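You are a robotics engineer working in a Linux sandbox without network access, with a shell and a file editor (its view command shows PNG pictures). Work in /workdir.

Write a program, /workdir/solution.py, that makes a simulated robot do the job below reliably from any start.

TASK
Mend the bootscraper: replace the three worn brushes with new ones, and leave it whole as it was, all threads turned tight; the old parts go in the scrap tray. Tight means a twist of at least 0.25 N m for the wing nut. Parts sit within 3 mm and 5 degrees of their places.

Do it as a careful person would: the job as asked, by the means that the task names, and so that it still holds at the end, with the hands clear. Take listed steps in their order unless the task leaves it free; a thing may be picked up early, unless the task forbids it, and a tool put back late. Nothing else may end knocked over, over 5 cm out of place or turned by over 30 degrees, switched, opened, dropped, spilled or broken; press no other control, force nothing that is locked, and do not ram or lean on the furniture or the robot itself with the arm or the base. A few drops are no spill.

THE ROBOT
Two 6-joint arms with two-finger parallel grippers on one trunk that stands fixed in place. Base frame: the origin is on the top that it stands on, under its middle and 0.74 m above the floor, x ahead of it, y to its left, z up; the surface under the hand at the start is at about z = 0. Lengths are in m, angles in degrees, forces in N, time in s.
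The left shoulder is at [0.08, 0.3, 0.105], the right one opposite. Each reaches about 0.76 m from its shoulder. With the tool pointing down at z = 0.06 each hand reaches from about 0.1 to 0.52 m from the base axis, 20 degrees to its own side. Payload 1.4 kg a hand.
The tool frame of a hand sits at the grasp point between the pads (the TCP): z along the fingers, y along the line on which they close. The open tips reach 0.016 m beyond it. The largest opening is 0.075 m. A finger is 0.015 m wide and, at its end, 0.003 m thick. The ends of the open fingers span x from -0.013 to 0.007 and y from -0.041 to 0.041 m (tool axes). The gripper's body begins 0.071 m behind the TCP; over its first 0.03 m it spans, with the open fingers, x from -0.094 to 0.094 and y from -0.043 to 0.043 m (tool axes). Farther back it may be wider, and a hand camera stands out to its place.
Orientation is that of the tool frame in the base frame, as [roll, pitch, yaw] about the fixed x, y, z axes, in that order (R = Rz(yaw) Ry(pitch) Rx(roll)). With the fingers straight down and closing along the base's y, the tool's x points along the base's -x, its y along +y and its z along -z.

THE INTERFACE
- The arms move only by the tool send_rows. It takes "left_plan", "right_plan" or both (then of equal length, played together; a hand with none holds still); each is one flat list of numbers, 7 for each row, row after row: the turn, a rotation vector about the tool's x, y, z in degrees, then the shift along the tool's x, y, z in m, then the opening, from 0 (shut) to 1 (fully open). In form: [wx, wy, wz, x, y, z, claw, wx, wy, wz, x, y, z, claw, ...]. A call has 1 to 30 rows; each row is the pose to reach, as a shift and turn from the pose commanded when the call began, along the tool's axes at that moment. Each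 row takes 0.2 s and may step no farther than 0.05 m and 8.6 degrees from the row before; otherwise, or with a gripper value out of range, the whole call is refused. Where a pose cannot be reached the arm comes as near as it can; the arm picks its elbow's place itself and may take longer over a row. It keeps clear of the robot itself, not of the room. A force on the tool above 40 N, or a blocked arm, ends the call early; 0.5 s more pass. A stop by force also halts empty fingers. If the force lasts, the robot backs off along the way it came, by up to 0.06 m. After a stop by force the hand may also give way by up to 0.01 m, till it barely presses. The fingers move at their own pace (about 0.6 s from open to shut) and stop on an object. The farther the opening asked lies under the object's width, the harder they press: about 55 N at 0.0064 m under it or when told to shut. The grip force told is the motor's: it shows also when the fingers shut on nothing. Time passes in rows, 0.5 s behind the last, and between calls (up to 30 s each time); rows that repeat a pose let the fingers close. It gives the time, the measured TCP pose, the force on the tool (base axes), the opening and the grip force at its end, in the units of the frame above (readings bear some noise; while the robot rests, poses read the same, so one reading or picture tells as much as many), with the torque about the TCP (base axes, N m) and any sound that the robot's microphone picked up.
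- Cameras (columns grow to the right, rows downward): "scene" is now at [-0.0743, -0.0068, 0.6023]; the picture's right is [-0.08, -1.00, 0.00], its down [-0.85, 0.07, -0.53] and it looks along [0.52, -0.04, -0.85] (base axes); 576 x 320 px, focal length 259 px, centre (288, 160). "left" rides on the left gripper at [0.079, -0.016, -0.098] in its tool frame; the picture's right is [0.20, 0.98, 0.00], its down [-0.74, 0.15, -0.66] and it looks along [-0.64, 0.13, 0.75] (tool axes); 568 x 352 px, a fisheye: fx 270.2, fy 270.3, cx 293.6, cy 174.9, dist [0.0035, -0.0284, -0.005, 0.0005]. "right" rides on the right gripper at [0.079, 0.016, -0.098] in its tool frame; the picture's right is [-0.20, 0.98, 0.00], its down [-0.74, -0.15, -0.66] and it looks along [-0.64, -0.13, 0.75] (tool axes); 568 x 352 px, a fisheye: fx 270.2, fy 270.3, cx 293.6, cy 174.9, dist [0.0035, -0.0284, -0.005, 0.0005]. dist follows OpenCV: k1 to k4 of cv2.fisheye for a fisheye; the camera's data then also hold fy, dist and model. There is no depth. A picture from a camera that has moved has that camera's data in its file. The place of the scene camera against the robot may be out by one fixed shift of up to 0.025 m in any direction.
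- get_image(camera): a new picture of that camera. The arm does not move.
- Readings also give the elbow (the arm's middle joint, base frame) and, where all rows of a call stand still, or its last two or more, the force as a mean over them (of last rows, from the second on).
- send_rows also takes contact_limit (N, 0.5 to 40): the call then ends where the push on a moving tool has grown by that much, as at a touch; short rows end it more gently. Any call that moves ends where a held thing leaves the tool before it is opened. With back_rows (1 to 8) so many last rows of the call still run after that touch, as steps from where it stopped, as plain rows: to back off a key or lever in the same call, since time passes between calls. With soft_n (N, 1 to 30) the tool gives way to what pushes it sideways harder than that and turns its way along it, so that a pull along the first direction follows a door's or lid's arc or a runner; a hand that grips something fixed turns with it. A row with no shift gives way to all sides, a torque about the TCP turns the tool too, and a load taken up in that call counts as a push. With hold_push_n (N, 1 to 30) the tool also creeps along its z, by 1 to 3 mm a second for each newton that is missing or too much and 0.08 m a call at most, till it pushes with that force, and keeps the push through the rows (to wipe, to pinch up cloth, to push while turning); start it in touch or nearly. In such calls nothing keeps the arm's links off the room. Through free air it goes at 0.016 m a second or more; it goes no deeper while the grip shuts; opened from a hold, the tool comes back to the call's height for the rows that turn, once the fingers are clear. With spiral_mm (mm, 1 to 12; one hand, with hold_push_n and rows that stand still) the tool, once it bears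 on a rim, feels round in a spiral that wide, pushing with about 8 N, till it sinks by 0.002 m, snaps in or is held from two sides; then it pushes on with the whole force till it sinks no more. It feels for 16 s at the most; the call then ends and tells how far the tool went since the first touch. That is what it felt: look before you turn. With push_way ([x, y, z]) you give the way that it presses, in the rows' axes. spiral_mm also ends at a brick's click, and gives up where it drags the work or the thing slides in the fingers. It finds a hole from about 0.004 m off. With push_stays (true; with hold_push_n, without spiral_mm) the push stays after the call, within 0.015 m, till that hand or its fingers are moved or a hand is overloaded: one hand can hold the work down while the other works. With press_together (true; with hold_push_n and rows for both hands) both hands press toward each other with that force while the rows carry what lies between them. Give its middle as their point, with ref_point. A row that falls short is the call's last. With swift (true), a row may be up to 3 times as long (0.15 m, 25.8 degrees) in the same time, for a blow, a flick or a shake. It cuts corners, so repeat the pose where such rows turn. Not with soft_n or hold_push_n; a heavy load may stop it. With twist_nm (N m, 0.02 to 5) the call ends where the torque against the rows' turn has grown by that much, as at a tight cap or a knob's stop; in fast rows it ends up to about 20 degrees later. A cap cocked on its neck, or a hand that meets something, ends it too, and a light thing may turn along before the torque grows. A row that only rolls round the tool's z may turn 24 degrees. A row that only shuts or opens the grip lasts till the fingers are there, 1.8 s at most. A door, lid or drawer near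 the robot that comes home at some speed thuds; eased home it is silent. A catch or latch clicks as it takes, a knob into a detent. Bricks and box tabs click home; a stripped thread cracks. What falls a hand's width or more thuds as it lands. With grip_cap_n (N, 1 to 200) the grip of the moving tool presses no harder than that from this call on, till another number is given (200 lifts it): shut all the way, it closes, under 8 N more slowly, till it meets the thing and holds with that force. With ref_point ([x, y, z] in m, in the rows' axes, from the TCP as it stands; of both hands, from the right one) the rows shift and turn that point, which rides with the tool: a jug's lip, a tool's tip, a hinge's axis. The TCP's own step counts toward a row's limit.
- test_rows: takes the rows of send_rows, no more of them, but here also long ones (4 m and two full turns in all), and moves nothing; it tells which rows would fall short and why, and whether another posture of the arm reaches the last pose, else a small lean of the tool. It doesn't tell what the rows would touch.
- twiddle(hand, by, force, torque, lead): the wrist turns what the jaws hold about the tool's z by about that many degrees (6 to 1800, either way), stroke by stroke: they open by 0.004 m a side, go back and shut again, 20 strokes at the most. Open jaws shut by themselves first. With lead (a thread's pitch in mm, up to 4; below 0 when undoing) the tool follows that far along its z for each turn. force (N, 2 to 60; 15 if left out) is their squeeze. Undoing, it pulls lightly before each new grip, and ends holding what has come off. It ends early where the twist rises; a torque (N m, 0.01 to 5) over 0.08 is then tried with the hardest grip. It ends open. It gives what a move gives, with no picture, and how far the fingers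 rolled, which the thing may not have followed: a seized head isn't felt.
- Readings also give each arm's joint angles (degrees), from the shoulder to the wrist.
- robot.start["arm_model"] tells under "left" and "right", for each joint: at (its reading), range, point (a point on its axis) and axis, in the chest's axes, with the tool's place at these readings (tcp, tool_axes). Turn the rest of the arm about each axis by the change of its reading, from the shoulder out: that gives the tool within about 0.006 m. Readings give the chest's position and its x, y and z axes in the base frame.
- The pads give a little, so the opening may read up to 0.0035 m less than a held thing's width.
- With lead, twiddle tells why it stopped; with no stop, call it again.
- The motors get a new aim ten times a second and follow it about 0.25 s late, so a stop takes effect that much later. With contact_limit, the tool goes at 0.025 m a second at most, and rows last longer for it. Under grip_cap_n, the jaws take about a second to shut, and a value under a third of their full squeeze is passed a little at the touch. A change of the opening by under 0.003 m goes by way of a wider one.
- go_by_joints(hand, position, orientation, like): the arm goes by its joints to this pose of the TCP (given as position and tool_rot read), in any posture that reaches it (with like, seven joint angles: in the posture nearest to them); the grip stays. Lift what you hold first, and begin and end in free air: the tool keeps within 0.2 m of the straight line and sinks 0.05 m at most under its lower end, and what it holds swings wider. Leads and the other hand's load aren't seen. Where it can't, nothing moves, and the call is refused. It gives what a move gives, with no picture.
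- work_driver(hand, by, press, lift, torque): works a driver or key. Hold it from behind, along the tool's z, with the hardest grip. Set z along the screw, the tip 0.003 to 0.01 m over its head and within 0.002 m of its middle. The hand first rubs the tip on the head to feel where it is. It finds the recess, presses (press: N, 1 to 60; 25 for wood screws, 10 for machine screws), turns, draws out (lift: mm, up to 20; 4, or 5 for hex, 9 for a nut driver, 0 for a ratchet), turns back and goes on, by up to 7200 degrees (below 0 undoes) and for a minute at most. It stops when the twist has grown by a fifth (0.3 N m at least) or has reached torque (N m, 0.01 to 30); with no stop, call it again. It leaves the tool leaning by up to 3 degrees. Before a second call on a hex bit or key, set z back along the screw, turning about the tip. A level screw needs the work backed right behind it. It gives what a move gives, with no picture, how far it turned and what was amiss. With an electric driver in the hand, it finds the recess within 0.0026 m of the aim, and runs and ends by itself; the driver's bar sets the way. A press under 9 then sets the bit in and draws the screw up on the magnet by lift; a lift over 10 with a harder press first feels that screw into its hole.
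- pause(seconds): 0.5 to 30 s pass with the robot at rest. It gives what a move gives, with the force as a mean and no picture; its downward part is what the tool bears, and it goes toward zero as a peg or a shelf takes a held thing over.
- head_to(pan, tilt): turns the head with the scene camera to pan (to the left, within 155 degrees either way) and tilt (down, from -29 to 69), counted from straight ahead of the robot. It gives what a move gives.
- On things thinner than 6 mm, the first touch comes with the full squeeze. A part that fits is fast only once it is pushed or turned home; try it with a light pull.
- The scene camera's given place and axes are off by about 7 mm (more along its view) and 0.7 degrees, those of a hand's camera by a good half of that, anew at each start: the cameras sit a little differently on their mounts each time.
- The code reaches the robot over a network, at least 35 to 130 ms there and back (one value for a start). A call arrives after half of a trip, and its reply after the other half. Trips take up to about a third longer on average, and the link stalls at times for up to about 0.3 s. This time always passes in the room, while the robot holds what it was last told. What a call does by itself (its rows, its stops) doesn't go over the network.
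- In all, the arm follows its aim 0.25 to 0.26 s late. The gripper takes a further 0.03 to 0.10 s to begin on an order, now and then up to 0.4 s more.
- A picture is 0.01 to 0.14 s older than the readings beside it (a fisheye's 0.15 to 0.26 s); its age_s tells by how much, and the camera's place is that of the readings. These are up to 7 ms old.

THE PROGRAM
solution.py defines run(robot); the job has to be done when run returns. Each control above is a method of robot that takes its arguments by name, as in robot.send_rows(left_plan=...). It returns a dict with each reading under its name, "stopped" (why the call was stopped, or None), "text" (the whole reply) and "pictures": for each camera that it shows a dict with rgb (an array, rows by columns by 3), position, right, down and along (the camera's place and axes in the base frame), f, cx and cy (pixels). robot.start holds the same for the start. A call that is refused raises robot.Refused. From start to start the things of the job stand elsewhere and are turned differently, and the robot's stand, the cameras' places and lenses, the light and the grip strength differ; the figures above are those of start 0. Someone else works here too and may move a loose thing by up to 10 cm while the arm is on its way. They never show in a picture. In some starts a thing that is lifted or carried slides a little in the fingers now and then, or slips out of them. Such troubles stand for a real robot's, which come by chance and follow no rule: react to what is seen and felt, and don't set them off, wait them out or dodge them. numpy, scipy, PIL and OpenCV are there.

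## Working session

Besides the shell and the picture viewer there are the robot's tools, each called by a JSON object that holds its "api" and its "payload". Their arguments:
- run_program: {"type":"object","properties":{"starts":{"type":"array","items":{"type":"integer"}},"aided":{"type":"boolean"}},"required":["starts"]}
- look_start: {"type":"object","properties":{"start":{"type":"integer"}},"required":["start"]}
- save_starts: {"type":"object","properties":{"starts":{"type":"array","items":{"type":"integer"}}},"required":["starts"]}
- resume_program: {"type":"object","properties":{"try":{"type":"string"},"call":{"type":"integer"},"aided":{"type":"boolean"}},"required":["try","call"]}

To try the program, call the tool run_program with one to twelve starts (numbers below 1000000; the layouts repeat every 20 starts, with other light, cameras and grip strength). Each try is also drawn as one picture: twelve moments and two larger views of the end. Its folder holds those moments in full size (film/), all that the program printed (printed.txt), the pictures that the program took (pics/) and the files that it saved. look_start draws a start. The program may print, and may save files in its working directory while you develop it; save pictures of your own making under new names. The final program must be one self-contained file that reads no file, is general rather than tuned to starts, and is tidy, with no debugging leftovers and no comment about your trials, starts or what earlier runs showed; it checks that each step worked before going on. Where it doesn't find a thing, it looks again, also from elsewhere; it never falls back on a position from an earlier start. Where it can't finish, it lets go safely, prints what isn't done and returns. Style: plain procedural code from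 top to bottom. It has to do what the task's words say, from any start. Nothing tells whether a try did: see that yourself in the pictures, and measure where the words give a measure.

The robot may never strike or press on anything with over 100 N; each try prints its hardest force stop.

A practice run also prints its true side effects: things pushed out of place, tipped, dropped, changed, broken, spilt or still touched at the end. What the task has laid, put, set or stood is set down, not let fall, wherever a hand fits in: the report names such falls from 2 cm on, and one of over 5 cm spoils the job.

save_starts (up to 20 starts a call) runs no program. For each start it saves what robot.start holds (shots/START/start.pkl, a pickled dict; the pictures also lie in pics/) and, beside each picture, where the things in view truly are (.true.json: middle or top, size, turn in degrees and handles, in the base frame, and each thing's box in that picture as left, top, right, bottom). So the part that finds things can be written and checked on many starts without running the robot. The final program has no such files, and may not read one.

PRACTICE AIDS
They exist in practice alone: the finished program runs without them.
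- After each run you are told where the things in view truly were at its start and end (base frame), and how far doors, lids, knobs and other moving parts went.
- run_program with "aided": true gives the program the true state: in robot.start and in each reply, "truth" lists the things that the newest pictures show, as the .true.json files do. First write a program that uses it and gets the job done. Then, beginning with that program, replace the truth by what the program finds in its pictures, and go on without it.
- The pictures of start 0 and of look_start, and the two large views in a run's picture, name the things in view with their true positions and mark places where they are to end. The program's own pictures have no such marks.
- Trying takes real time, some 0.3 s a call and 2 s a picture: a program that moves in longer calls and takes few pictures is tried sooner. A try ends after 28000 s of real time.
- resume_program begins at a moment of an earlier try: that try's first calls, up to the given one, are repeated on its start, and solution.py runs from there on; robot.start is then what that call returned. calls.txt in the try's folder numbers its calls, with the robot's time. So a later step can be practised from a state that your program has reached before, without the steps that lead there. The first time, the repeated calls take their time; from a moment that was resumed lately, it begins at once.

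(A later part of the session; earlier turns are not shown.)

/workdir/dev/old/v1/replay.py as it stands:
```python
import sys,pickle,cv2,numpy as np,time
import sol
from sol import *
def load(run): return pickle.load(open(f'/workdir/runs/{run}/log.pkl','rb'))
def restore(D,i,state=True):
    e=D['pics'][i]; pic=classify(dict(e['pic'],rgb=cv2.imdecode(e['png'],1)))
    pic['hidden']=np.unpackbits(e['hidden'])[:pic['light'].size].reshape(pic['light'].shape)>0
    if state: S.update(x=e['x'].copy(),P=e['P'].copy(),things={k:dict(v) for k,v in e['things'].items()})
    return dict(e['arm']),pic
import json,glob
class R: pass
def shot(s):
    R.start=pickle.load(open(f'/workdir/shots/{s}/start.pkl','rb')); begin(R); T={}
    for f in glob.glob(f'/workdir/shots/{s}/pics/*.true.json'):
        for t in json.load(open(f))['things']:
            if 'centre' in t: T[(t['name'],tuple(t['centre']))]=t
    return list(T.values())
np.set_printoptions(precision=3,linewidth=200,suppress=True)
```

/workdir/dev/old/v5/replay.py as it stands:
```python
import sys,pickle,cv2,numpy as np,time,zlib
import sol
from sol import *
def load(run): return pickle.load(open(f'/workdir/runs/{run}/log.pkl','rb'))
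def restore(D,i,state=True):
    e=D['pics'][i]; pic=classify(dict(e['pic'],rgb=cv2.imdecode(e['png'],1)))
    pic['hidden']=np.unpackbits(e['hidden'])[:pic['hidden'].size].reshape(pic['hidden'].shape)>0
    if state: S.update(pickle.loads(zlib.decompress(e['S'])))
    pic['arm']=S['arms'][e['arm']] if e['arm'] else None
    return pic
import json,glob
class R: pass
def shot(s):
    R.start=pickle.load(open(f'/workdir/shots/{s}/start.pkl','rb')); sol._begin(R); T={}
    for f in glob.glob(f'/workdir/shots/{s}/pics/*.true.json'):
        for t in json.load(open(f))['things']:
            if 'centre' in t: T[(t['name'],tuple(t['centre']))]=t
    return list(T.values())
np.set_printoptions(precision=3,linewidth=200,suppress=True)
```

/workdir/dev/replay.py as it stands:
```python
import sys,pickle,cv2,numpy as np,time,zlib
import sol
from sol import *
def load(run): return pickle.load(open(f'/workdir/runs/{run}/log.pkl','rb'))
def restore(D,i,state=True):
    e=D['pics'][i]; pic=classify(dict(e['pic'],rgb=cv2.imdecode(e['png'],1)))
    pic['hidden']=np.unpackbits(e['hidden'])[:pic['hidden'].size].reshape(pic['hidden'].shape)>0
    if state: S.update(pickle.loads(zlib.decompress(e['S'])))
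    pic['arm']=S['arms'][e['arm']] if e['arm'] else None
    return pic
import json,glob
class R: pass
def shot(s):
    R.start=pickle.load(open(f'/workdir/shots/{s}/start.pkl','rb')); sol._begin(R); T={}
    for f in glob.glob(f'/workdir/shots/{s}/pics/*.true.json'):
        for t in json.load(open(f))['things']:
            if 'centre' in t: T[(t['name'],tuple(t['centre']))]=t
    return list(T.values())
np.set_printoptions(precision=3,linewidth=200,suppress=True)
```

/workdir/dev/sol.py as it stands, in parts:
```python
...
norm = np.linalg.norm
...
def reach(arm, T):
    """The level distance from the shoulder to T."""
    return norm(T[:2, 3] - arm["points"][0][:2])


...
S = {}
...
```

```bash
cd /workdir/dev; cat > t_elbow.py <<'E'
from replay import *
import glob
rows=[]
for d in sorted(glob.glob('../runs/01[17]*')):
    D=load(d.split('/')[-1]); restore(D,5)
    prev={}
    for m in D['moves']:
        p=prev.get(m['name']); prev[m['name']]=m
        if p is None or m['stop'] or m['opt'].get('swift') or m['opt'].get('twist_nm'): continue
        rows.append((m['qs'][2],m['q'][2],m['qs'][1],m['qs'][3],1000*norm(m['sent'][:3,3]-m['read'][:3,3]),np.abs(m['q']-m['qs']).max(),norm(m['F'][:2]),reach(S['arms'][m['name']],m['sent']),int(d[-2:]),m['t'],m['name']=='left'))
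r=np.array(rows)
for a in range(10,130,5):
    k=(r[:,0]>=a)&(r[:,0]<a+5)
    if k.any(): print(a,k.sum(),'pos err',np.percentile(r[k,4],[50,90,100]).round(1),'lag',np.percentile(r[k,5],[50,90,100]).round(1),'Fxy',np.percentile(r[k,6],[50,90,100]).round(1),'reach',np.percentile(r[k,7],[10,90]).round(2))
print(r[(r[:,5]>2.5)&(r[:,0]>25)].round(1))
E
python3 t_elbow.py
```

```text
15 9 pos err [21.5 54.5 55.6] lag [ 7.6 10.4 11.1] Fxy [ 8.7 10.3 10.9] reach [0.52 0.53]
20 1 pos err [2.7 2.7 2.7] lag [1.8 1.8 1.8] Fxy [1.3 1.3 1.3] reach [0.5 0.5]
25 5 pos err [ 4.8 11.2 14.2] lag [2.5 4.  4.1] Fxy [9.4 9.6 9.8] reach [0.49 0.53]
30 16 pos err [ 5.4 15.5 26.4] lag [1.  2.5 2.9] Fxy [ 6.   9.  10.4] reach [0.49 0.52]
35 23 pos err [ 6.3 13.8 22.8] lag [1.2 2.8 3.2] Fxy [ 4.3  9.3 12.8] reach [0.46 0.52]
40 61 pos err [ 5.7 10.6 20.8] lag [1.1 2.4 4. ] Fxy [ 5.8  9.6 11.6] reach [0.44 0.54]
45 50 pos err [ 4.3  8.7 19.3] lag [1.  1.9 2.8] Fxy [ 5.9  8.8 12. ] reach [0.43 0.48]
50 289 pos err [ 5.1  9.7 19.8] lag [0.8 1.5 4.4] Fxy [2.8 6.6 9.9] reach [0.43 0.45]
55 148 pos err [ 5.4 16.7 20.3] lag [0.9 2.3 5.8] Fxy [2.9 6.6 9.5] reach [0.43 0.45]
60 64 pos err [ 3.7 10.5 19.1] lag [1.1 1.6 2.2] Fxy [4.5 6.3 8.5] reach [0.37 0.45]
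65 131 pos err [ 4.4 10.  17.8] lag [0.8 1.4 3.5] Fxy [3.3 6.6 7.9] reach [0.34 0.47]
70 201 pos err [ 3.7  7.9 13. ] lag [0.7 1.2 1.9] Fxy [2.7 6.2 8.3] reach [0.33 0.43]
75 426 pos err [ 3.6  7.8 15. ] lag [0.7 1.3 4. ] Fxy [2.4 4.8 8.6] reach [0.36 0.41]
80 291 pos err [ 3.8  8.5 22.8] lag [0.8 1.2 4.3] Fxy [2.5 4.7 7.5] reach [0.32 0.4 ]
85 382 pos err [ 3.4  8.1 17.6] lag [0.7 1.2 4.7] Fxy [2.  4.6 6.9] reach [0.3  0.38]
90 304 pos err [ 3.5  8.8 41. ] lag [0.7 1.4 8.9] Fxy [1.9 4.5 8.9] reach [0.3  0.38]
95 366 pos err [ 3.4  7.8 29.2] lag [0.7 1.3 4.3] Fxy [2.1 3.7 6.7] reach [0.29 0.34]
100 274 pos err [ 4.   7.4 14.5] lag [0.8 1.2 4.5] Fxy [1.7 3.7 5.2] reach [0.2  0.34]
105 208 pos err [ 4.7  8.2 13.8] lag [0.8 1.1 1.7] Fxy [1.4 3.2 4.9] reach [0.16 0.34]
110 225 pos err [ 4.9 10.2 18.4] lag [0.7 1.4 2.7] Fxy [1.4 3.  4.5] reach [0.16 0.32]
115 199 pos err [ 4.5  7.2 28.6] lag [0.7 1.1 4.6] Fxy [1.3 2.9 6.1] reach [0.14 0.3 ]
120 94 pos err [ 4.4  8.  13.2] lag [0.7 1.2 2.5] Fxy [1.1 2.7 4.1] reach [0.22 0.27]
125 119 pos err [ 4.6 10.3 22.9] lag [0.8 1.6 5.3] Fxy [1.2 2.6 5.2] reach [0.21 0.26]
[[  83.9   81.6   35.4   64.8   17.6    2.6    3.7    0.4   20.   366.     0. ]
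 [  54.8   55.4   38.8   76.     3.2    4.3    1.3    0.4   20.   778.4    0. ]
 [ 128.   128.    -7.9   56.6   22.8    5.3    1.8    0.2   20.   802.9    0. ]
 [ 128.   128.    -7.9   56.6   22.9    5.3    3.1    0.2   20.   803.6    0. ]
 [  32.2   35.    55.4   84.     3.     2.9    8.6    0.5   29.   524.7    0. ]
 [  79.7   79.9   22.7   65.4    2.5    3.2    3.8    0.4   29.   847.7    1. ]
 [  79.2   79.7   22.    65.6    6.2    3.8    0.4    0.4   29.   857.1    1. ]
 [  79.2   79.8   22.5   65.7    3.7    3.7    6.2    0.4   29.   864.1    1. ]
 [  82.5   82.    21.2   66.9    8.5    2.9    0.8    0.4   29.  1068.7    0. ]
 [  55.3   54.6   36.6   85.4   16.2    2.6    2.9    0.4   32.   126.2    0. ]
 [  55.4   55.    36.4   85.3   18.3    2.7    0.6    0.4   32.   138.2    0. ]
 [  54.7   54.7   37.2   85.4   19.8    2.6    1.1    0.4   33.   261.8    0. ]
 [  55.    54.2   36.7   84.9   17.     2.7    3.     0.4   33.   302.3    0. ]
 [ 125.9  124.     3.4   53.2   14.5    2.6    2.3    0.3   35.   325.     0. ]
 [ 131.9  130.    -3.6   56.    11.6    2.6    0.5    0.2   37.   494.2    0. ]
 [  27.5   31.3   61.    76.1    2.4    3.8    0.9    0.5   23.   390.8    0. ]
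 [  25.6   29.7   61.7   84.8    6.6    4.1    9.4    0.5   23.   552.2    1. ]
 [  35.9   39.1   53.8   79.     4.4    3.2    9.     0.5   23.   568.     1. ]
 [  43.    41.    56.5   68.3   13.     4.     8.8    0.5   23.   574.5    1. ]
 [  43.    40.8   56.5   68.3    9.7    3.8    9.7    0.5   23.   575.3    1. ]
 [  96.6   96.9   10.3   64.2    3.5    3.8    3.2    0.3   23.   810.6    1. ]
 [  76.1   76.5   25.3   68.6    3.     3.6    3.4    0.4   23.  1010.5    1. ]
 [ 127.2  125.2   -2.8   43.1   12.1    2.7    2.8    0.3   24.   196.9    1. ]
 [ 131.2  128.2   -3.4   42.5   23.2    5.1    0.9    0.2   24.   396.     0. ]
 [ 131.3  128.3   -3.3   42.8   20.8    4.3    0.9    0.2   24.   459.8    0. ]
 [  42.6   40.1   49.3   73.4    5.7    2.5    9.7    0.5   24.   585.7    0. ]
 [  97.8   94.6   26.4   48.5   29.2    3.2    3.1    0.4   24.   671.     0. ]
 [  40.9   37.9   52.7   75.4    4.5    3.     5.4    0.5   24.   751.2    1. ]
 [  89.7   87.8   11.3   64.8    8.7    2.6    3.9    0.3   24.   827.8    1. ]
 [  89.    89.6   16.7   66.5    2.1    3.2    2.2    0.3   24.   986.6    1. ]
 [  89.3   89.7   15.7   66.7    3.8    4.     1.7    0.3   24.   995.2    1. ]
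 [  90.3   89.7   16.1   66.7    7.4    3.6    0.5    0.3   24.  1001.5    1. ]
 [  90.2   89.5   15.9   66.7    5.3    4.     0.4    0.3   24.  1007.8    1. ]
 [  88.7   89.5   16.    66.9    5.2    3.5    2.9    0.3   24.  1016.2    1. ]
 [  89.9   89.7   15.5   67.1    4.8    4.2    5.7    0.3   24.  1022.7    1. ]
 [  89.3   89.3   16.8   67.3    4.2    3.6    2.2    0.3   24.  1029.4    1. ]
 [  89.5   89.1   16.6   70.2    5.3    4.7    0.8    0.3   24.  1039.1    1. ]
 [  56.4   56.5   38.5   74.8    3.5    3.2    1.4    0.4   24.  1265.6    0. ]
 [  56.6   56.5   37.1   77.8    3.9    4.     1.9    0.4   24.  1275.7    0. ]
 [  55.6   56.    38.8   78.2    3.1    5.8    0.7    0.4   24.  1282.     0. ]
 [  55.1   55.1   36.9   85.7   18.8    2.6    3.4    0.4   32.    70.3    0. ]
 [  55.3   54.8   36.6   85.5   17.8    2.7    1.5    0.4   32.    91.4    0. ]
 [  55.3   55.1   36.5   85.4   20.3    2.9    1.8    0.4   32.   101.     0. ]
 [  55.5   54.2   36.1   85.    15.9    2.9    1.1    0.4   32.   130.8    0. ]
 [  93.3   91.5   26.3   55.    17.5    2.8    2.1    0.4   32.   359.4    1. ]
 [  36.    39.1   54.5   84.5    6.6    3.1    0.8    0.5   32.   374.6    0. ]
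 [  94.2   91.4   29.2   52.2   26.8    2.8    3.1    0.4   32.   473.5    0. ]
 [  85.8   86.6   19.3   71.3    1.4    3.9    3.2    0.3   32.   847.3    1. ]
 [  59.6   60.1   37.7   72.9   16.8    2.5    4.7    0.4   32.   924.5    0. ]
 [  50.9   51.9   40.7   84.5   10.7    4.4    3.     0.4   32.  1063.     0. ]
 [ 142.1  140.2  -14.7   55.4   11.7    2.7    1.6    0.2   35.   173.3    0. ]
 [ 117.1  115.1    6.7   61.2   15.6    2.6    3.1    0.3   35.   203.5    0. ]
 [ 133.7  131.8  -11.5   56.9    9.7    2.8    1.3    0.2   37.   192.9    0. ]
 [  87.8   86.2   22.2   58.8   10.6    2.7    4.3    0.4   37.   633.1    1. ]
 [  79.6   80.1   23.3   69.9    2.3    3.9    4.2    0.4   37.   795.2    1. ]
 [  59.    62.    25.1   85.7    9.7    3.     7.5    0.4   37.   823.     0. ]
 [  98.6   99.2    8.7   64.3    2.4    3.1    2.1    0.3   37.   997.     0. ]
 [  98.2   98.9    7.6   66.2    7.     4.3    2.1    0.3   37.  1007.1    0. ]
 [ 116.8  113.9    9.2   40.6   28.6    4.6    2.3    0.3   41.   375.5    0. ]
 [  42.    43.8   56.9   77.7   20.8    3.4    9.4    0.5   41.   478.4    0. ]
 [  94.4   92.5   15.1   57.6   41.     7.1    8.9    0.4   41.   620.     0. ]
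 [  93.1   92.8   16.4   58.7   40.1    8.3    4.3    0.4   41.   622.5    0. ]
 [  93.1   93.5   15.6   58.7   38.7    8.9    8.3    0.4   41.   625.     0. ]
 [  93.1   93.4   16.5   58.7   39.     8.7    4.4    0.4   41.   627.5    0. ]
 [  93.1   93.1   15.8   58.7   38.8    8.4    5.7    0.4   41.   630.1    0. ]
 [  93.1   93.    15.8   58.7   38.9    8.4    3.6    0.4   41.   632.5    0. ]
 [  93.1   93.    16.    58.7   38.9    8.4    4.1    0.4   41.   635.     0. ]
 [  93.1   93.    15.4   58.7   38.6    8.3    5.8    0.4   41.   637.5    0. ]
 [  93.1   92.9   15.8   58.7   38.4    8.1    5.2    0.4   41.   640.1    0. ]
 [ 113.9  111.9   15.9   45.4   18.4    2.7    1.7    0.3   47.   159.3    0. ]
 [ 125.6  123.2   -0.1   49.1   17.7    2.8    1.2    0.3   47.   188.8    0. ]
 [  45.3   43.1   43.4   77.4   12.3    2.8   12.     0.5   47.   699.4    0. ]
 [  81.8   82.3   21.8   66.1    2.7    4.     1.8    0.4   47.  1032.4    1. ]
 [  81.7   82.2   20.8   66.2    4.2    4.3    2.5    0.4   47.  1040.7    1. ]
 [  99.4  100.4    6.6   63.5    9.2    3.5    1.5    0.3   47.  1241.     0. ]
 [ 100.3   99.9    6.8   63.6    6.3    3.9    1.6    0.3   47.  1249.4    0. ]
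 [  99.2   99.8    6.8   63.8    6.8    3.1    1.5    0.3   47.  1255.7    0. ]
 [ 100.    99.6    6.9   65.9    3.6    4.5    1.9    0.3   47.  1263.2    0. ]
 [  69.8   70.9   24.2   86.7   10.1    3.5    7.     0.3   48.   630.     0. ]
 [  69.8   71.8   24.2   86.7    7.1    3.5    6.4    0.3   48.   700.4    0. ]
 [  37.5   40.5   51.9   69.7   22.8    3.     0.7    0.5   48.   749.     0. ]
 [  31.2   32.2   64.8   76.6   18.4    2.6    6.3    0.5   48.   911.8    1. ]
 [  92.1   89.5   30.7   45.7   35.3    3.8    1.7    0.4   48.  1047.6    0. ]
 [  90.    90.2   16.1   70.3    2.9    4.3    3.     0.3   48.  1426.5    1. ]
 [  76.5   76.5   25.9   72.     3.1    3.3    1.4    0.4   48.  1624.6    1. ]
 [  76.3   76.2   26.    74.4    3.     4.     3.8    0.4   48.  1634.8    1. ]]
```

```bash
cd /workdir/runs; for s in 24 32 48 23; do echo == $s; awk '/STEP.*worn brush 3/{f=1} /STEP.*new brush/{f=0} f' 017_start$s/log.txt | tail -26 | grep -vE "fit 1.00 surprise 0.0|travel|TEST|off" | cut -c1-210; done
```

```text
== 24
      TRUE worn brush 3 [161.   2.  19.] -90.0 0 est-true [ -1. -10.   0.] 0.0 base [0.385, 0.092] -90.0 est-true [0.9 1.2]
t662 c439 r [160.5 -11.1  32.3] yaw 90.0 z [-0.2  9.3] lag [ 0.3  1.6  0.1 -0.1  0.4  0.4] F [-0.2 -0.7 -3.2] Mz -0.03 gap 39.2 52.6   
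      TRUE worn brush 3 [161.   4.  33.] -90.0 1 est-true [ -0.5 -10.5   0.7] -0.0 base [0.385, 0.092] -90.0 est-true [0.9 1.2]
  lookouts 3 [('1.8', array([-40.,  -0.,  55.]), 0), ('2.0', array([-80.,  -0.,  55.]), 0)]
t666 c441 r [ 357.2 -145.2   75.4] yaw -0.4 z [ 9.5 -0.1] lag [ 0.4 -0.3  0.9 -0.7 -0.3 -0.2] F [-2.7 -1.5 -2.1] Mz 0.03 gap 39.2 52.7   
PHOTO 55 right
  spots [('0.30', array([ 401., -211.,    0.]), -1)]
  measure tray ['0.80'] [ 0.8  4.4 -1.2] [ 0.  -0.1  0.5] sd [0.4 0.2 0.3]
t669 c444 r [ 398.2 -142.7   63.9] yaw -0.9 z [ 9.7 -0.1] lag [ 0.6 -0.5 -0.1 -0.   0.7  0.2] F [-0.2  0.7  0.1] Mz -0.02 gap 39.2 53.1   
      TRUE worn brush 3 [ 413. -142.   65.] 179.0 1 est-true [-10.3  -0.8   0.4] 0.1 base [0.385, 0.092] -90.0 est-true [0.9 1.2]
t671 c445 r [ 400.6 -142.4   34.2] yaw -0.8 z [10.2  0.2] lag [ 0.5 -2.3 -3.2  2.6  0.4  0.8] F [ 2.8  1.4 14.5] Mz -0.08 gap 39.2 52.7   
      TRUE worn brush 3 [ 414. -142.   39.] 179.0 10 est-true [-8.8 -0.4 -3.2] 0.2 base [0.385, 0.092] -90.0 est-true [0.9 1.2]
  short 12.7
t672 c446 r [ 400.8 -142.3   35.5] yaw -0.9 z [10.3  0.2] lag [ 0.4 -1.  -0.7  0.5  0.4  0.4] F [-0.7  0.4  6.1] Mz -0.03 gap 39.2 53.7   
t673 c447 r [ 401.  -142.1   36.2] yaw -0.9 z [10.3  0.3] lag [ 0.4 -1.  -0.8  0.6  0.3  0.4] F [ 0.4 -0.5  0.7] Mz 0.01 gap 52.2 0.2 {'grip_cap_n': 200}  
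      TRUE worn brush 3 [ 414. -142.   39.] 179.0 10 est-true [-11.1  -2.3 -16. ] 0.5 base [0.385, 0.092] -90.0 est-true [0.9 1.2]
t675 c448 r [ 400.9 -142.4   87. ] yaw -0.9 z [10.   0.2] lag [ 0.3  1.1  0.2 -0.1  0.4  0.4] F [-1.  -0.5 -2.3] Mz -0.02 gap 52.2 0.1   
      TRUE worn brush 3 [ 414. -142.   39.] 179.0 10 est-true [-11.1  -2.3 -16. ] 0.5 base [0.385, 0.092] -90.0 est-true [0.9 1.2]
== 32
      TRUE worn brush 3 [156.   5.  19.] -90.0 0 est-true [  1.4 -10.   -0. ] -0.0 base [0.385, 0.093] -90.0 est-true [ 0.7 -0.3]
t464 c294 r [157.4  -9.7  32.1] yaw 90.0 z [-0.1  9.4] lag [ 0.4  1.2  0.7 -0.6 -0.1  0.4] F [-1.2  0.4 -2.1] Mz 0.01 gap 39.1 59.7   
      TRUE worn brush 3 [156.   5.  33.] -90.0 0 est-true [  1.4 -10.    0.4] -0.0 base [0.385, 0.093] -90.0 est-true [ 0.7 -0.3]
  lookouts 3 [('1.8', array([-40.,  -0.,  55.]), 0), ('2.0', array([-80.,  -0.,  55.]), 0)]
t468 c296 r [ 357.2 -146.9   76. ] yaw -0.5 z [ 9.5 -0.2] lag [ 0.4 -0.2  0.6 -0.6 -0.2 -0.1] F [-2.2 -0.9 -1.8] Mz 0.03 gap 39.1 59.8   
PHOTO 36 right
  spots [('0.26', array([ 401., -212.,    0.]), -1)]
  measure tray ['0.79'] [ 2.   5.5 -0.4] [0.  0.  0.8] sd [0.3 0.2 0.3]
t472 c299 r [ 397.4 -144.3   64.4] yaw -0.3 z [ 9.4 -0.1] lag [ 0.5 -0.4 -0.1  0.2  0.6  0.7] F [-2.6 -0.2 -0.4] Mz -0.01 gap 39.1 59.9   
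      TRUE worn brush 3 [ 413. -145.   68.] 180.0 0 est-true [-11.    0.7  -2.4] -0.3 base [0.385, 0.093] -90.0 est-true [ 0.7 -0.3]
t474 c300 r [ 400.9 -143.6   32.9] yaw -0.2 z [10.2  0.2] lag [ 0.4 -2.3 -2.8  2.4  0.3  0.4] F [ 2.3  2.1 14.1] Mz -0.04 gap 39.1 59.7   
      TRUE worn brush 3 [ 415. -144.   39.] 180.0 10 est-true [-9.5  0.4 -4.8] -0.2 base [0.385, 0.093] -90.0 est-true [ 0.7 -0.3]
  short 11.2
t474 c301 r [ 401.1 -143.5   33.6] yaw -0.3 z [10.3  0.3] lag [ 0.4 -0.9 -0.6  0.4  0.3  0.4] F [-1.9 -0.1  4.1] Mz -0.03 gap 39.1 60.2   
t476 c302 r [ 400.6 -143.7   31.8] yaw -0.2 z [10.   0.2] lag [ 0.4 -0.6 -0.6  0.4  0.3  0.4] F [-0.5 -0.1  1.9] Mz 0.02 gap 52.2 0.0 {'grip_cap_n': 200}  
      TRUE worn brush 3 [ 415. -144.   39.] 180.0 10 est-true [-11.5  -0.8 -16. ] -0.2 base [0.385, 0.093] -90.0 est-true [ 0.7 -0.3]
t477 c303 r [ 399.9 -144.2   81.5] yaw -0.2 z [9.8 0.1] lag [ 0.3  0.8  0.8 -0.6  0.3  0.3] F [ 0.8 -0.3 -0.8] Mz 0.03 gap 52.2 0.1   
      TRUE worn brush 3 [ 415. -144.   39.] 180.0 10 est-true [-11.5  -0.8 -16. ] -0.2 base [0.385, 0.093] -90.0 est-true [ 0.7 -0.3]
== 48
t1038 c686 r [356.6 -38.7  75.4] yaw 0.3 z [ 9.8 -0. ] lag [ 0.4 -0.4  1.6 -1.3  0.7  0.3] F [-3.1 -3.2 -1.8] Mz -0.04 gap 37.4 55.4   
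PHOTO 120 right
  spots []
  spots []
t1042 c690 r [315.8 -39.8  75.2] yaw 0.0 z [ 9.4 -0. ] lag [-0.5  1.3  0.2  0.1 -0.5 -0.4] F [2.1 2.9 1.3] Mz 0.02 gap 37.4 55.1   
PHOTO 121 right
  spots [('0.21', array([ 390., -120.,    0.]), 3)]
  measure tray ['0.53'] [-2.9  6.3  3. ] [-0.   0.1  1.1] sd [1.  0.8 0.5]
t1046 c693 r [376.  -53.6  71.8] yaw 4.1 z [8.9 1.1] lag [ 0.2 -1.1 -0.3  1.3 -0.2  0.3] F [0.2 0.2 4.7] Mz -0.05 gap 37.4 56.1   
      TRUE worn brush 3 [361. -42.  62.] 4.0 92 est-true [ 18.8 -11.3   8.5] 0.1 base [0.383, 0.194] -94.0 est-true [1.3 3.9]
t1048 c694 r [372.8 -55.4  41.7] yaw 4.4 z [9.  0.6] lag [-0.2 -3.6 -2.6  3.8 -0.7  0.3] F [ 1.   1.4 18.1] Mz -0.05 gap 37.4 54.9   
      TRUE worn brush 3 [360. -45.  41.] 4.0 93 est-true [ 16.6 -10.1  -0.6] 0.4 base [0.383, 0.194] -94.0 est-true [1.3 3.9]
  short 17.4
t1048 c695 r [372.8 -55.4  43.9] yaw 4.4 z [9.2 0.8] lag [-0.2 -1.2 -0.8  0.7 -0.4  0.2] F [2.1 0.9 7.4] Mz 0.01 gap 37.4 55.7   
t1050 c696 r [370.9 -57.3  38.5] yaw 4.6 z [8.9 0.5] lag [-0.2 -1.1  0.5 -0.2 -0.3  0.1] F [-1.2 -0.3  2.6] Mz 0.0 gap 52.4 0.0 {'grip_cap_n': 200}  
      TRUE worn brush 3 [360. -44.  41.] 4.0 96 est-true [ 22.8  -7.9 -18. ] 0.1 base [0.383, 0.194] -94.0 est-true [1.3 3.9]
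t1051 c697 r [369.4 -59.1  85.1] yaw 4.7 z [ 8.8 -0.1] lag [-0.3  0.9  1.5 -0.9 -0.1 -0.4] F [-1.6 -2.3 -3.5] Mz 0.02 gap 52.4 0.2   
      TRUE worn brush 3 [360. -44.  41.] 4.0 96 est-true [ 22.8  -7.9 -18. ] 0.1 base [0.383, 0.194] -94.0 est-true [1.3 3.9]
== 23
      TRUE worn brush 3 [447. 193.  27.] -90.0 0 est-true [ 0.4  1.  -0. ] 0.1 base [0.385, 0.193] -90.0 est-true [0.8 0.7]
t451 c265 l [447.7 190.9  55.5] yaw 90.0 z [-0.3 10. ] lag [ 0.3  1.2  0.4 -0.1  0.3  0.3] F [ 0.  -0.1 -2.9] Mz 0.05 gap 39.1 52.8   
      TRUE worn brush 3 [447. 193.  56.] -90.0 0 est-true [0.7 1.7 1.4] 0.1 base [0.385, 0.193] -90.0 est-true [0.8 0.7]
  lookouts 3 [('1.8', array([-40.,   0.,  55.]), 0), ('2.0', array([-80.,   0.,  55.]), 0)]
t455 c267 l [359.8 -46.6  77.3] yaw 0.5 z [10. -0.] lag [-0.5  0.  -0.5  0.1  0.4  0.3] F [ 2.1 -1.7  1.2] Mz 0.06 gap 39.1 53.7   
PHOTO 33 left
  spots [('0.36', array([ 399., -107.,    0.]), -1)]
  measure tray ['0.94'] [ 0.7 -4.7 -2.3] [0.  0.  0.9] sd [0.4 0.9 0.7]
t458 c270 l [397.3 -51.8  66.2] yaw 0.1 z [10.3 -0.6] lag [ 0.3  1.2 -0.2 -0.1  0.4  0.4] F [ 5.6 -6.8  2.1] Mz 0.01 gap 39.1 52.0   
      TRUE worn brush 3 [399. -53.  67.] 180.0 1 est-true [2.  1.2 1.2] 0.0 base [0.385, 0.193] -90.0 est-true [0.8 0.7]
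t460 c271 l [394.2 -48.2  21.9] yaw -0.4 z [9.6 0.4] lag [-0.3  0.  -1.6  1.3 -0.5  0.2] F [ 5.2 -4.   4.9] Mz 0.08 gap 39.1 52.5   
      TRUE worn brush 3 [397. -49.  23.] 180.0 0 est-true [1.  0.8 0.8] -0.3 base [0.385, 0.193] -90.0 est-true [0.8 0.7]
  short 0.8
t461 c272 l [394.3 -48.2  21.6] yaw -0.4 z [9.6 0.4] lag [-0.3  0.1 -0.5  0.2 -0.4  0.2] F [-3.5  4.3 -0.8] Mz -0.02 gap 39.1 53.1   
t462 c273 l [394.2 -48.1  22.1] yaw -0.5 z [9.6 0.3] lag [-0.3 -0.  -0.5  0.2 -0.4  0.1] F [-2.2  1.2  0.5] Mz 0.04 gap 52.1 0.0 {'grip_cap_n': 200}  
      TRUE worn brush 3 [397. -49.  23.] 180.0 0 est-true [ 2.9 -0.6  0. ] -0.1 base [0.385, 0.193] -90.0 est-true [0.8 0.7]
t464 c274 l [395.4 -47.6  71.3] yaw -0.8 z [9.6 0.6] lag [ 0.3  0.1 -1.2  0.4 -0.1  0. ] F [-6.9  6.4 -1.9] Mz 0.04 gap 52.1 0.1   
      TRUE worn brush 3 [397. -49.  23.] 180.0 0 est-true [ 2.9 -0.6  0. ] -0.1 base [0.385, 0.193] -90.0 est-true [0.8 0.7]
```

```bash
cd /workdir/dev; cat t_tray.py; sed -n 1262,1345p ../runs/017_start48/log.txt | grep -vE "fit 1.00 surprise 0.0|travel|TEST|off|lookouts" | cut -c1-210
```

```text
from replay import *
import glob,os
for r in sorted(glob.glob('/workdir/runs/01[12]*')):
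    D=load(os.path.basename(r)); tr=[t for m in D['moves'] for t in m['truth'] or [] if 'tray' in t['name']][0]
    out=[]
    for i,e in enumerate(D['pics']):
        pic=restore(D,i)
        if 'tray' not in S['things']:
            if i!=4: continue
            S.update(pickle.loads(zlib.decompress(D['checks'][1][2]))) if len(D['checks'])>1 else None
            if 'tray' not in S['things']: continue
        S['things']['tray'].update(TRAY)
        for t in S['things'].values(): t.setdefault('askew',False)
        if pic['arm']:
            ld=pic['arm']['load']
            if not(ld and ld['kind']=='worn brush' and norm((tool(pic['arm'])-place('tray'))[:2,3])<.2): continue
            pic=masked(pic['arm'],pic,pic['arm']['gap'],ld)
        else: pic['camera']=eye(pic)
        DBG['lines']=[]; b0=place('base')[:2,3]-(np.array(tr['centre'][:2])-(.01,-.3))
        ok=respot(pic,'tray',.05)
        out.append((i,ok,(1000*(place('tray')[:2,3]-tr['centre'][:2]-b0)).round().tolist(),round(wrap(heading(place('tray')),90)),[l.split()[2] for l in DBG['lines'] if 'measure' in l]))
    print(r[-11:],out)
  measure new brush 1 ['0.77', '0.79', '0.79', '0.55', '0.59'] [ 0.3  0.1 -0.3] [0.1 0.1 0.1] sd [0.4 0.3 0.7]
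  see base
   fit 0.73 surprise 1.4 [0.2 0.2 0.4] [-0.   0.  -0.2]
      TRUE new brush 1 [443. 178.  57.] -94.0 1 est-true [-0.9  5.6 -0.7] 0.5 base [0.383, 0.194] -94.0 est-true [-1.7 -6.7]
t1083 c717 l [444.3 187.8  35.4] yaw -93.6 z [ -0.7 -10.3] lag [-0.4  0.3 -0.6  1.1 -1.  -0.3] F [ 5.5 -0.1  2.3] Mz -0.1 gap 39.2 55.7   
t1084 c718 l [444.2 188.2  34.3] yaw -93.6 z [ -0.4 -10.4] lag [ 0.2 -2.2 -1.7  1.2 -0.8  0.6] F [ 4.1 -3.3 10.5] Mz 0.13 gap 39.2 55.6   
      TRUE new brush 1 [444. 176.  35.] -94.0 5 est-true [ 0.   5.3 -2.2] 0.2 base [0.383, 0.194] -94.0 est-true [-1.7 -6.7]
  short 5.7
PHOTO 126 left
  measure new brush 1 ['0.79', '0.57', '0.79', '0.82', '0.64'] [-0.1 -0.2  0.2] [-0.  -3.1  0.1] sd [0.7 0.3 0.6]
t1086 c721 l [443.1 190.2  67.8] yaw -93.7 z [-0.9 -9.7] lag [ 0.4  1.2  0.8 -0.5 -0.5  0.3] F [ 2.2 -0.9 -2. ] Mz -0.05 gap 39.2 55.7   
TROUBLE the new brush 1 did not go down into its place
t1093 c724 l [371.9 183.4  83.1] yaw 56.0 z [3.9 5.6] lag [ 0.2  0.7  1.2 -0.7 -0.1 -0.8] F [ 2.6 -0.2 -2.6] Mz -0.05 gap 39.1 55.6   
PHOTO 127 left
  measure new brush 1 ['0.97', '0.75', '0.96', '0.97', '0.60'] [ 0.2 -0.1 -2.6] [ 0.  -0.3 -0.1] sd [0.6 0.3 0.5]
  see base
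   fit 0.79 surprise 1.5 [-0.4 -0.   0.4] [-0.  -0.   0.1]
t1098 c727 l [441.5 173.4  61.7] yaw 85.8 z [0.5 6.3] lag [ 0.1 -0.3 -0.5  0.4  0.6 -0.5] F [1.2 1.  1.1] Mz -0.05 gap 39.1 55.3   
PHOTO 128 left
  measure new brush 1 ['1.00', '1.00', '1.00', '0.73', '0.73'] [-0.1 -0.1  0. ] [-0.1  0.1  0.1] sd [0.6 0.3 0.5]
  see base
   fit 0.91 surprise 0.1 [-0.   0.1  0. ] [ 0.  0. -0.]
      TRUE new brush 1 [443. 177.  58.] 86.0 0 est-true [-1.3  2.1 -0.7] -0.3 base [0.383, 0.194] -94.0 est-true [-2.  -6.7]
t1104 c730 l [442.  177.6  38.5] yaw 86.5 z [1.3 5.9] lag [ 0.3 -1.2  0.4 -0.5  0.4  0.5] F [-5.9  1.3  0.6] Mz -0.04 gap 39.1 55.5   
t1105 c731 l [442.6 177.3  37.8] yaw 86.4 z [1.  6.1] lag [-0.5 -2.5 -0.   0.  -1.2  0.1] F [-2.1  1.8  7.2] Mz -0.01 gap 39.1 55.3   
      TRUE new brush 1 [443. 179.  35.] 86.0 5 est-true [-0.   3.9 -1.4] 0.2 base [0.383, 0.194] -94.0 est-true [-2.  -6.7]
  short 6.6
PHOTO 129 left
  measure new brush 1 ['0.96', '0.95', '0.64', '0.60', '0.42'] [-0.4 -0.1  0.5] [-0.   3.6 -0.1] sd [0.6 0.3 0.6]
t1108 c734 l [440.6 177.7  69.1] yaw 86.2 z [0.  6.6] lag [-0.4  1.1  1.  -0.4 -0.2 -0.1] F [ 0.8 -0.3 -2.4] Mz 0.02 gap 39.1 55.8   
TROUBLE the new brush 1 did not go down into its place
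t1114 c737 l [118.  551.8  38.5] yaw 90.4 z [0.  9.7] lag [-0.  -0.3 -0.2  0.3  0.4  0.3] F [ 0.1 -0.3  0.9] Mz 0.06 gap 39.1 55.4   
PHOTO 130 left
  measure new brush 1 ['0.99', '0.99', '0.94', '0.77', '0.78'] [ 0.5  0.5 -0.9] [ 0.1  0.  -0. ] sd [0.5 0.3 0.5]
      TRUE new brush 1 [118. 553.  36.] 90.0 1 est-true [-0.4  6.  -1.8] 0.2 base [0.383, 0.194] -94.0 est-true [-2.  -6.7]
t1117 c740 l [118.4 548.7  21.5] yaw 90.5 z [-0.1  9.2] lag [-0.6 -1.  -0.8  1.2  0.1 -0.3] F [-1.6  1.1  5. ] Mz -0.02 gap 39.1 55.2   
      TRUE new brush 1 [118. 550.  19.] 90.0 0 est-true [ 0.1  5.9 -1.9] 0.3 base [0.383, 0.194] -94.0 est-true [-2.  -6.7]
  short -1.8
t1118 c741 l [118.5 548.8  21.7] yaw 90.5 z [-0.1  9.3] lag [-0.4 -0.6 -0.1  0.1  0.1 -0.3] F [-1.3  0.   3. ] Mz -0.01 gap 39.1 55.8   
t1119 c742 l [118.5 548.8  21.7] yaw 90.5 z [-0.1  9.3] lag [-0.4 -0.6 -0.1  0.1  0.1 -0.3] F [-1.3 -0.1 -0.3] Mz -0.07 gap 52.0 0.0 {'grip_cap_n': 200}  
      TRUE new brush 1 [118. 550.  19.] 90.0 0 est-true [-0.   5.6 -0. ] 0.3 base [0.383, 0.194] -94.0 est-true [-2.  -6.7]
t1120 c743 l [119.8 547.7  72. ] yaw 90.3 z [-0.1  9. ] lag [-0.1  0.7  0.5 -0.3 -0.1 -0.3] F [-0.5  0.4 -2.4] Mz -0.05 gap 52.0 0.0   
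      TRUE new brush 1 [118. 550.  19.] 90.0 0 est-true [-0.   5.6 -0. ] 0.3 base [0.383, 0.194] -94.0 est-true [-2.  -6.7]
GRIP new brush 1 left [0.017 0.    0.02 ] lean 10 0
t1123 c746 l [118.1 532.5  98.7] yaw 90.3 z [  0.1 -10.2] lag [ 0.3 -0.4  0.3 -0.4  0.4  0.3] F [ 0.2 -3.5 -1.2] Mz 0.01 gap 75.1 0.1   
PHOTO 131 left
  spots [('0.91', array([118., 556.,   0.]), -90)]
  see new brush 1
   fit 1.00 surprise 0.2 [-1.3 -0.5 -0.2] [-0.   0.   0.6]
t1126 c749 l [116.1 571.4  69.6] yaw 90.6 z [-0.3 10. ] lag [-0.1 -0.8 -0.5  0.4 -0.2 -0.1] F [0.7 1.6 1.9] Mz -0.02 gap 75.1 0.2   
PHOTO 132 left
  see new brush 1
   fit 0.92 surprise 0.3 [ 0.   0.3 -0.2] [0. 0. 0.]
      TRUE new brush 1 [118. 550.  19.] 90.0 0 est-true [0.4 4.5 0. ] 0.6
t1129 c752 l [118.6 570.3  18.9] yaw 90.4 z [-0.   9.8] lag [-0.3 -0.7 -0.4  0.3  0.4 -0.5] F [-0.3 -0.4  1.3] Mz -0.02 gap 75.1 0.0   
t1131 c753 l [119.3 570.8  18.8] yaw 90.7 z [-0.   9.8] lag [-0.2 -0.6 -0.5  0.3  0.4 -0.2] F [-1. -2.  2.] Mz 0.0 gap 39.2 55.7 {'grip_cap_n': 200}  
      TRUE new brush 1 [119. 550.  19.] 90.0 0 est-true [0.5 4.5 0. ] 0.7
t1132 c754 l [120.7 570.9  34.9] yaw 90.5 z [-0.   9.6] lag [-0.1  1.   0.3 -0.3  0.4 -0.3] F [-1.5  0.1 -3.4] Mz -0.03 gap 39.2 56.2   
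      TRUE new brush 1 [120. 550.  35.] 90.0 0 est-true [0.9 4.6 0.1] 0.5
```

```bash
cd /workdir/runs; sed -n 856,904p 017_start47/log.txt | grep -vE "fit 1.00 surprise 0.0|travel|TEST|off|lookouts" | cut -c1-210; echo; sed -n 965,1030p 017_start32/log.txt | grep -vE "fit 1.00 surprise 0.0|travel|TEST|off|lookouts" | cut -c1-210;  echo; sed -n '408,420p;503,514p' 017_start24/log.txt | grep -vE "fit 1.00 surprise 0.0|travel|TEST|off|lookouts" | cut -c1-230; sed -n '403,416p' 017_start41/log.txt | grep -vE "fit 1.00 surprise 0.0|travel|TEST|off|lookouts" | cut -c1-230;
```

```text
      TRUE worn brush 3 [ 353. -298.   23.] 180.0 0 est-true [-2.4  1.1  0. ] -0.4 base [0.335, -0.057] -90.0 est-true [0.3 0.1]
STEP 9 call 480 bring ('new brush 3', 'base') cpu 97
GRIP new brush 3 right [ 0.038 -0.     0.02 ] lean 10 0
t696 c483 r [264.2 125.   93.1] yaw 102.6 z [9.  5.1] lag [-0.9 -0.   0.3 -0.7  0.1  0.2] F [-0.6 -2.1 -0.4] Mz -0.01 gap 74.9 0.1   
PHOTO 83 right
  spots [('0.70', array([221., 246.,   0.]), -78)]
  see new brush 3
   fit 0.99 surprise 4.2 [-19.7   1.    0.4] [0.  0.  1.7]
TROUBLE the new brush 3 was not at its place
t698 c486 r [264.1 125.   92.7] yaw 102.7 z [9.1 4.9] lag [-0.9  0.1  0.  -0.5  0.1  0.2] F [-1.8 -4.8 -2.1] Mz 0.04 gap 74.9 0.0 {'grip_cap_n': 200}  
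t699 c487 r [266.2 126.3 110.6] yaw 102.7 z [11.   8.4] lag [-0.4  2.8 -2.2  1.3 -0.2 -0.2] F [ 4.5 11.1  3.3] Mz -0.02 gap 74.9 0.1   
t705 c489 r [ 199.8 -439.1  149.2] yaw -45.0 z [-0.   0.2] lag [ 0.4 -0.6  0.8 -0.7  0.3  0.5] F [-0.1  1.4 -2.2] Mz -0.03 gap 74.9 0.0   
GRIP new brush 3 left [-0.005  0.     0.02 ] lean 20 0
t710 c491 l [216.5 270.6  68.8] yaw -76.5 z [  5.1 -18.8] lag [-0.  -0.2 -0.1  0.2  0.6  0.2] F [1.9 0.9 1.8] Mz -0.04 gap 74.6 0.0   
PHOTO 84 left
  spots [('0.82', array([218., 265.,   0.]), -78)]
  see new brush 3
   fit 0.00 surprise 0.0 [ 0. -0. -0.] [-0.  0. -0.]
  spots [('0.82', array([218., 261.,   0.]), -78), ('0.73', array([351., 254.,   0.]), -90)]
  see new brush 3
   fit 0.00 surprise 0.0 [ 0. -0. -0.] [-0.  0. -0.]
TROUBLE the new brush 3 was not at its place
t712 c494 l [216.4 270.5  68.7] yaw -76.6 z [  5.1 -18.8] lag [ 0.  -0.2 -0.   0.2  0.6  0.2] F [1.  0.1 0.6] Mz -0.04 gap 74.6 0.0 {'grip_cap_n': 200}  
t713 c495 l [214.3 270.9  96.8] yaw -76.4 z [  4.5 -18.8] lag [-0.5 -0.4  1.2 -0.5  0.4 -0.5] F [-1.6 -1.8 -1.3] Mz 0.03 gap 74.6 0.1   
t718 c497 l [199.1 370.2 149.6] yaw 26.5 z [-0.3 -0.1] lag [ 0.2  0.6  0.6 -0.5 -0.4 -0.6] F [-0.7 -0.7 -1.3] Mz -0.02 gap 74.6 0.1   
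t723 c499 r [195.4 192.  116.5] yaw 74.6 z [ 6.3 23.2] lag [-0.1 -0.9  0.8 -0.6  0.4  0.4] F [-1.  -5.2 -2.8] Mz -0.05 gap 74.9 0.2   
PHOTO 85 right
  see base
   fit 0.00 surprise 0.0 [-0. -0. -0.] [ 0. -0. -0.]
  INSPECT new brush 3 [218. 265.  19.] 1 rating 0.80 [221. 267.  20.] yaw -78 tilt 10
  FOUND new brush 3 rating 0.80 host None askew True tilt 10
      TRUE new brush 3 [219. 258.  19.] 104.0 0 est-true [1.9 9.  1.4] -2.1 base [0.335, -0.057] -90.0 est-true [0.3 0.1]

  short -0.6
t656 c430 l [382.4 178.   63.7] yaw -0.0 z [13.9  0.5] lag [ 0.4 -0.5 -0.7 -0.1  0.5  0.4] F [-3.2 -1.  -0.7] Mz 0.02 gap 55.7 60.7   
t657 c431 l [381.6 178.2  62.8] yaw -0.0 z [13.8  0.5] lag [ 0.4 -0.5 -0.5 -0.1  0.4  0.4] F [ 0.5 -0.2  1. ] Mz 0.03 gap 67.6 0.0 {'grip_cap_n': 200}  
      TRUE left side brush [385. 179.  54.] 90.0 0 est-true [1. 0. 0.] -89.9 base [0.385, 0.093] -90.0 est-true [1.2 0.5]
t659 c432 l [380.6 179.6 114.2] yaw 0.1 z [13.7  0.5] lag [ 0.2  0.5  0.8 -0.4  0.4  0.3] F [ 1.5 -0.7 -2.4] Mz 0.03 gap 67.6 0.1   
PHOTO 61 left
  see base
   fit 0.97 surprise 4.9 [-0.2 -1.1 -0.3] [0.1 0.  0. ]
  measure left side brush ['0.99'] [-1.4 -0.2  1. ] [ 0.3 -0.3 -0.1] sd [1.9 1.7 0.7]
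      TRUE left side brush [385. 179.  54.] 90.0 0 est-true [ 1.1 -0.7  0. ] -89.9 base [0.385, 0.093] -90.0 est-true [ 1.3 -0.2]
STEP 13 call 434 put_on_nut ('left',) cpu 79
GRIP left wing nut left [-0.003  0.     0.02 ] lean 10 0
t662 c436 l [292.2 300.2  49.9] yaw 0.2 z [9.9 0.1] lag [ 0.2 -0.5 -0.6  0.3  0.5  0.3] F [0.2 0.2 1.2] Mz 0.0 gap 74.7 0.0   
PHOTO 62 left
  spots []
  spots []
TROUBLE the left wing nut was not at its place
t665 c439 l [292.  300.3  49.8] yaw 0.2 z [9.9 0.1] lag [ 0.2 -0.5 -0.6  0.3  0.5  0.3] F [-0.1 -0.3  1.2] Mz 0.04 gap 74.7 0.1 {'grip_cap_n': 200}  
t666 c440 l [291.5 300.1 100.7] yaw 0.0 z [10.1  0. ] lag [ 0.4  0.3  0.7 -0.6  0.3  0.2] F [-1.8  0.3 -1.6] Mz 0.0 gap 74.7 0.0   
t670 c443 l [287.8 307.8  58.9] yaw -49.8 z [ 3.  -3.9] lag [-0.2 -0.4 -0.5  0.2 -0.1  0.3] F [0.7 0.2 1.7] Mz -0.06 gap 74.7 0.0   
PHOTO 63 left
  see base
   fit 0.84 surprise 6.1 [ 0.   1.6 -1.4] [0.2 0.1 0.1]
t674 c447 l [283.4 301.1  58.6] yaw 0.4 z [4.8 0.2] lag [ 0.2 -0.6 -0.2  0.  -0.4 -0.3] F [-1.6  0.5 -0.5] Mz -0.03 gap 74.7 0.0   
PHOTO 64 left
  see base
   fit 0.79 surprise 0.4 [-0.4  0.1 -0. ] [ 0.  0. -0.]
t678 c451 l [289.2 292.9  59.6] yaw 50.4 z [2.9 3.8] lag [ 0.2 -0.1 -0.9  0.4 -0.4 -0.2] F [ 0.5 -1.8  2.3] Mz -0.01 gap 74.7 0.2   
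PHOTO 65 left
  see base
   fit 0.63 surprise 0.6 [0.4 0.4 0.1] [ 0.  -0.   0.1]
  INSPECT left wing nut [295. 301.  11.] 3 rating 0.14 [365. 267.  11.] yaw -1 tilt 1
t687 c455 l [358.4 275.4  67.2] yaw -56.2 z [ 2.7 -4. ] lag [-0.2 -0.9 -0.4  0.3  0.5  0.2] F [ 1.6 -0.8  1.2] Mz 0.02 gap 74.7 0.1   
PHOTO 66 left
  see base
   fit 0.84 surprise 1.7 [ 0.3  0.3 -0.4] [ 0.  -0.  -0.1]
t692 c459 l [354.5 267.9  85.1] yaw -6.0 z [ 4.8 -0.6] lag [ 0.3 -0.7 -0.5  0.3 -0.6 -0.3] F [ 1.4 -0.2  0.8] Mz -0.06 gap 74.7 0.0   
PHOTO 67 left
  see base
   fit 0.81 surprise 0.9 [ 0.3 -0.4  0.4] [-0.  -0.1 -0. ]
t696 c463 l [358.1 260.2  95.6] yaw 43.9 z [3.7 3.5] lag [ 0.3 -0.2 -0.4  0.1 -0.3 -0.4] F [ 0.7 -0.9  1. ] Mz -0.03 gap 74.7 0.1   
PHOTO 68 left
  see base
   fit 0.99 surprise 0.6 [0.1 0.2 0.2] [-0.1  0.   0.1]
  INSPECT left wing nut [365. 267.  11.] 3 rating 0.32 [365. 267.  11.] yaw -2 tilt 1
  FOUND left wing nut rating 0.32 host None askew False tilt 1
      TRUE left wing nut [364. 267.  11.] -1.0 0 est-true [ 1.1 -0.3  0. ] -0.7 base [0.385, 0.093] -90.0 est-true [1.3 0.2]
GRIP left wing nut left [-0.003  0.     0.02 ] lean 10 10

PHOTO 28 right
  see base
   fit 0.95 surprise 1.7 [-0.4  0.5  0.9] [0.  0.2 0.1]
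      TRUE worn brush 1 [323.  93.  27.] -90.0 0 est-true [-0.3  0.5  0. ] -0.2 base [0.385, 0.093] -90.0 est-true [-0.3  0.3]
t384 c225 r [322.8  90.   26.5] yaw 89.8 z [ 0.2 10.1] lag [ 0.1 -0.6  0.2 -0.2  0.4  0.4] F [-2.8 -2.1  0.8] Mz -0.02 gap 50.0 0.1   
t385 c226 r [322.5  90.2  26.6] yaw 89.9 z [ 0.1 10.2] lag [ 0.1 -0.6  0.3 -0.2  0.3  0.3] F [0.9 1.6 1. ] Mz -0.02 gap 39.2 53.3 {'grip_cap_n': 200}  
      TRUE worn brush 1 [323.  93.  27.] -90.0 0 est-true [-0.5  0.5 -0. ] -0.1 base [0.385, 0.093] -90.0 est-true [-0.3  0.3]
t386 c227 r [322.3  90.2  57.6] yaw 90.0 z [ 0.2 10.3] lag [ 0.3 -0.9  1.  -0.6  0.3  0.4] F [-0.8  0.8 -1.7] Mz -0.09 gap 33.5 52.9   
TROUBLE the worn brush 1 has shifted in the fingers
STAND UP worn brush 1 roll 0 tool tilt 10 [ 277. -400.   24.] room 34
t449 c275 r [ 262.9 -397.2   18.2] yaw 2.1 z [9.6 0.5] lag [ 0.1 -0.7 -0.1  0.4  0.1  0.2] F [ 0.9 -0.5  2.3] Mz -0.04 gap 39.4 52.7 {'grip_cap_n': 200}  
      TRUE worn brush 1 [ 278. -395.   19.] -179.0 0 est-true [-9.5 -2.   0. ] 1.1 base [0.385, 0.092] -90.0 est-true [-0.3  1.3]
t450 c276 r [ 262.8 -397.2   33.1] yaw 2.2 z [9.7 0.5] lag [ 0.1  0.6  0.9 -0.7  0.1  0.1] F [ 0.   0.6 -3.3] Mz -0.01 gap 39.4 52.8   
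      TRUE worn brush 1 [ 277. -395.   33.] -179.0 0 est-true [-8.5 -2.   0.9] 1.2 base [0.385, 0.092] -90.0 est-true [-0.3  1.3]
t452 c278 r [ 351.  -269.6   77.9] yaw -0.7 z [ 9.5 -0.2] lag [-0.3 -0.4  0.5 -0.2 -0.4 -0.2] F [-2.1 -0.4 -1.5] Mz 0.01 gap 33.4 51.1   
TROUBLE the worn brush 1 has shifted in the fingers
  see base
   fit 0.53 surprise 0.2 [-0.  -0.  -0.2] [-0.  0.  0.]
      TRUE worn brush 1 [ 323. -108.   27.] -90.0 0 est-true [-0.1 -3.3  0. ] -0.1 base [0.385, -0.108] -90.0 est-true [-0.1 -3.4]
t365 c220 r [ 322.4 -114.2   26.2] yaw 89.6 z [-0.3  9.7] lag [-0.  -0.3 -0.8  0.7 -0.1 -0.2] F [0.8 0.4 1.9] Mz 0.01 gap 49.7 0.0   
t367 c221 r [ 323.  -114.2   24.8] yaw 89.6 z [-0.1  9.8] lag [-0.  -0.3 -0.5  0.1  0.  -0.2] F [-1.3 -0.1  1.6] Mz 0.05 gap 39.2 54.2 {'grip_cap_n': 200}  
      TRUE worn brush 1 [ 323. -107.   27.] -90.0 0 est-true [ 0.1 -4.3 -0. ] -0.3 base [0.385, -0.108] -90.0 est-true [-0.1 -3.4]
t368 c222 r [ 323.7 -113.6   55.1] yaw 89.9 z [ 0.2 10. ] lag [ 0.4  0.8  0.8 -0.5  0.1  0.3] F [ 0.8  0.8 -3. ] Mz -0.04 gap 40.4 0.0   
TROUBLE the worn brush 1 has shifted in the fingers
STAND UP worn brush 1 roll 0 tool tilt 10 [140. -23.  22.] room 39
t374 c226 r [139.2 -23.3  51.8] yaw 90.1 z [0.1 9.7] lag [-0.2 -0.6  0.9 -0.4 -0.4 -0.3] F [-0.3 -3.6 -1.8] Mz 0.04 gap 33.4 54.2   
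```

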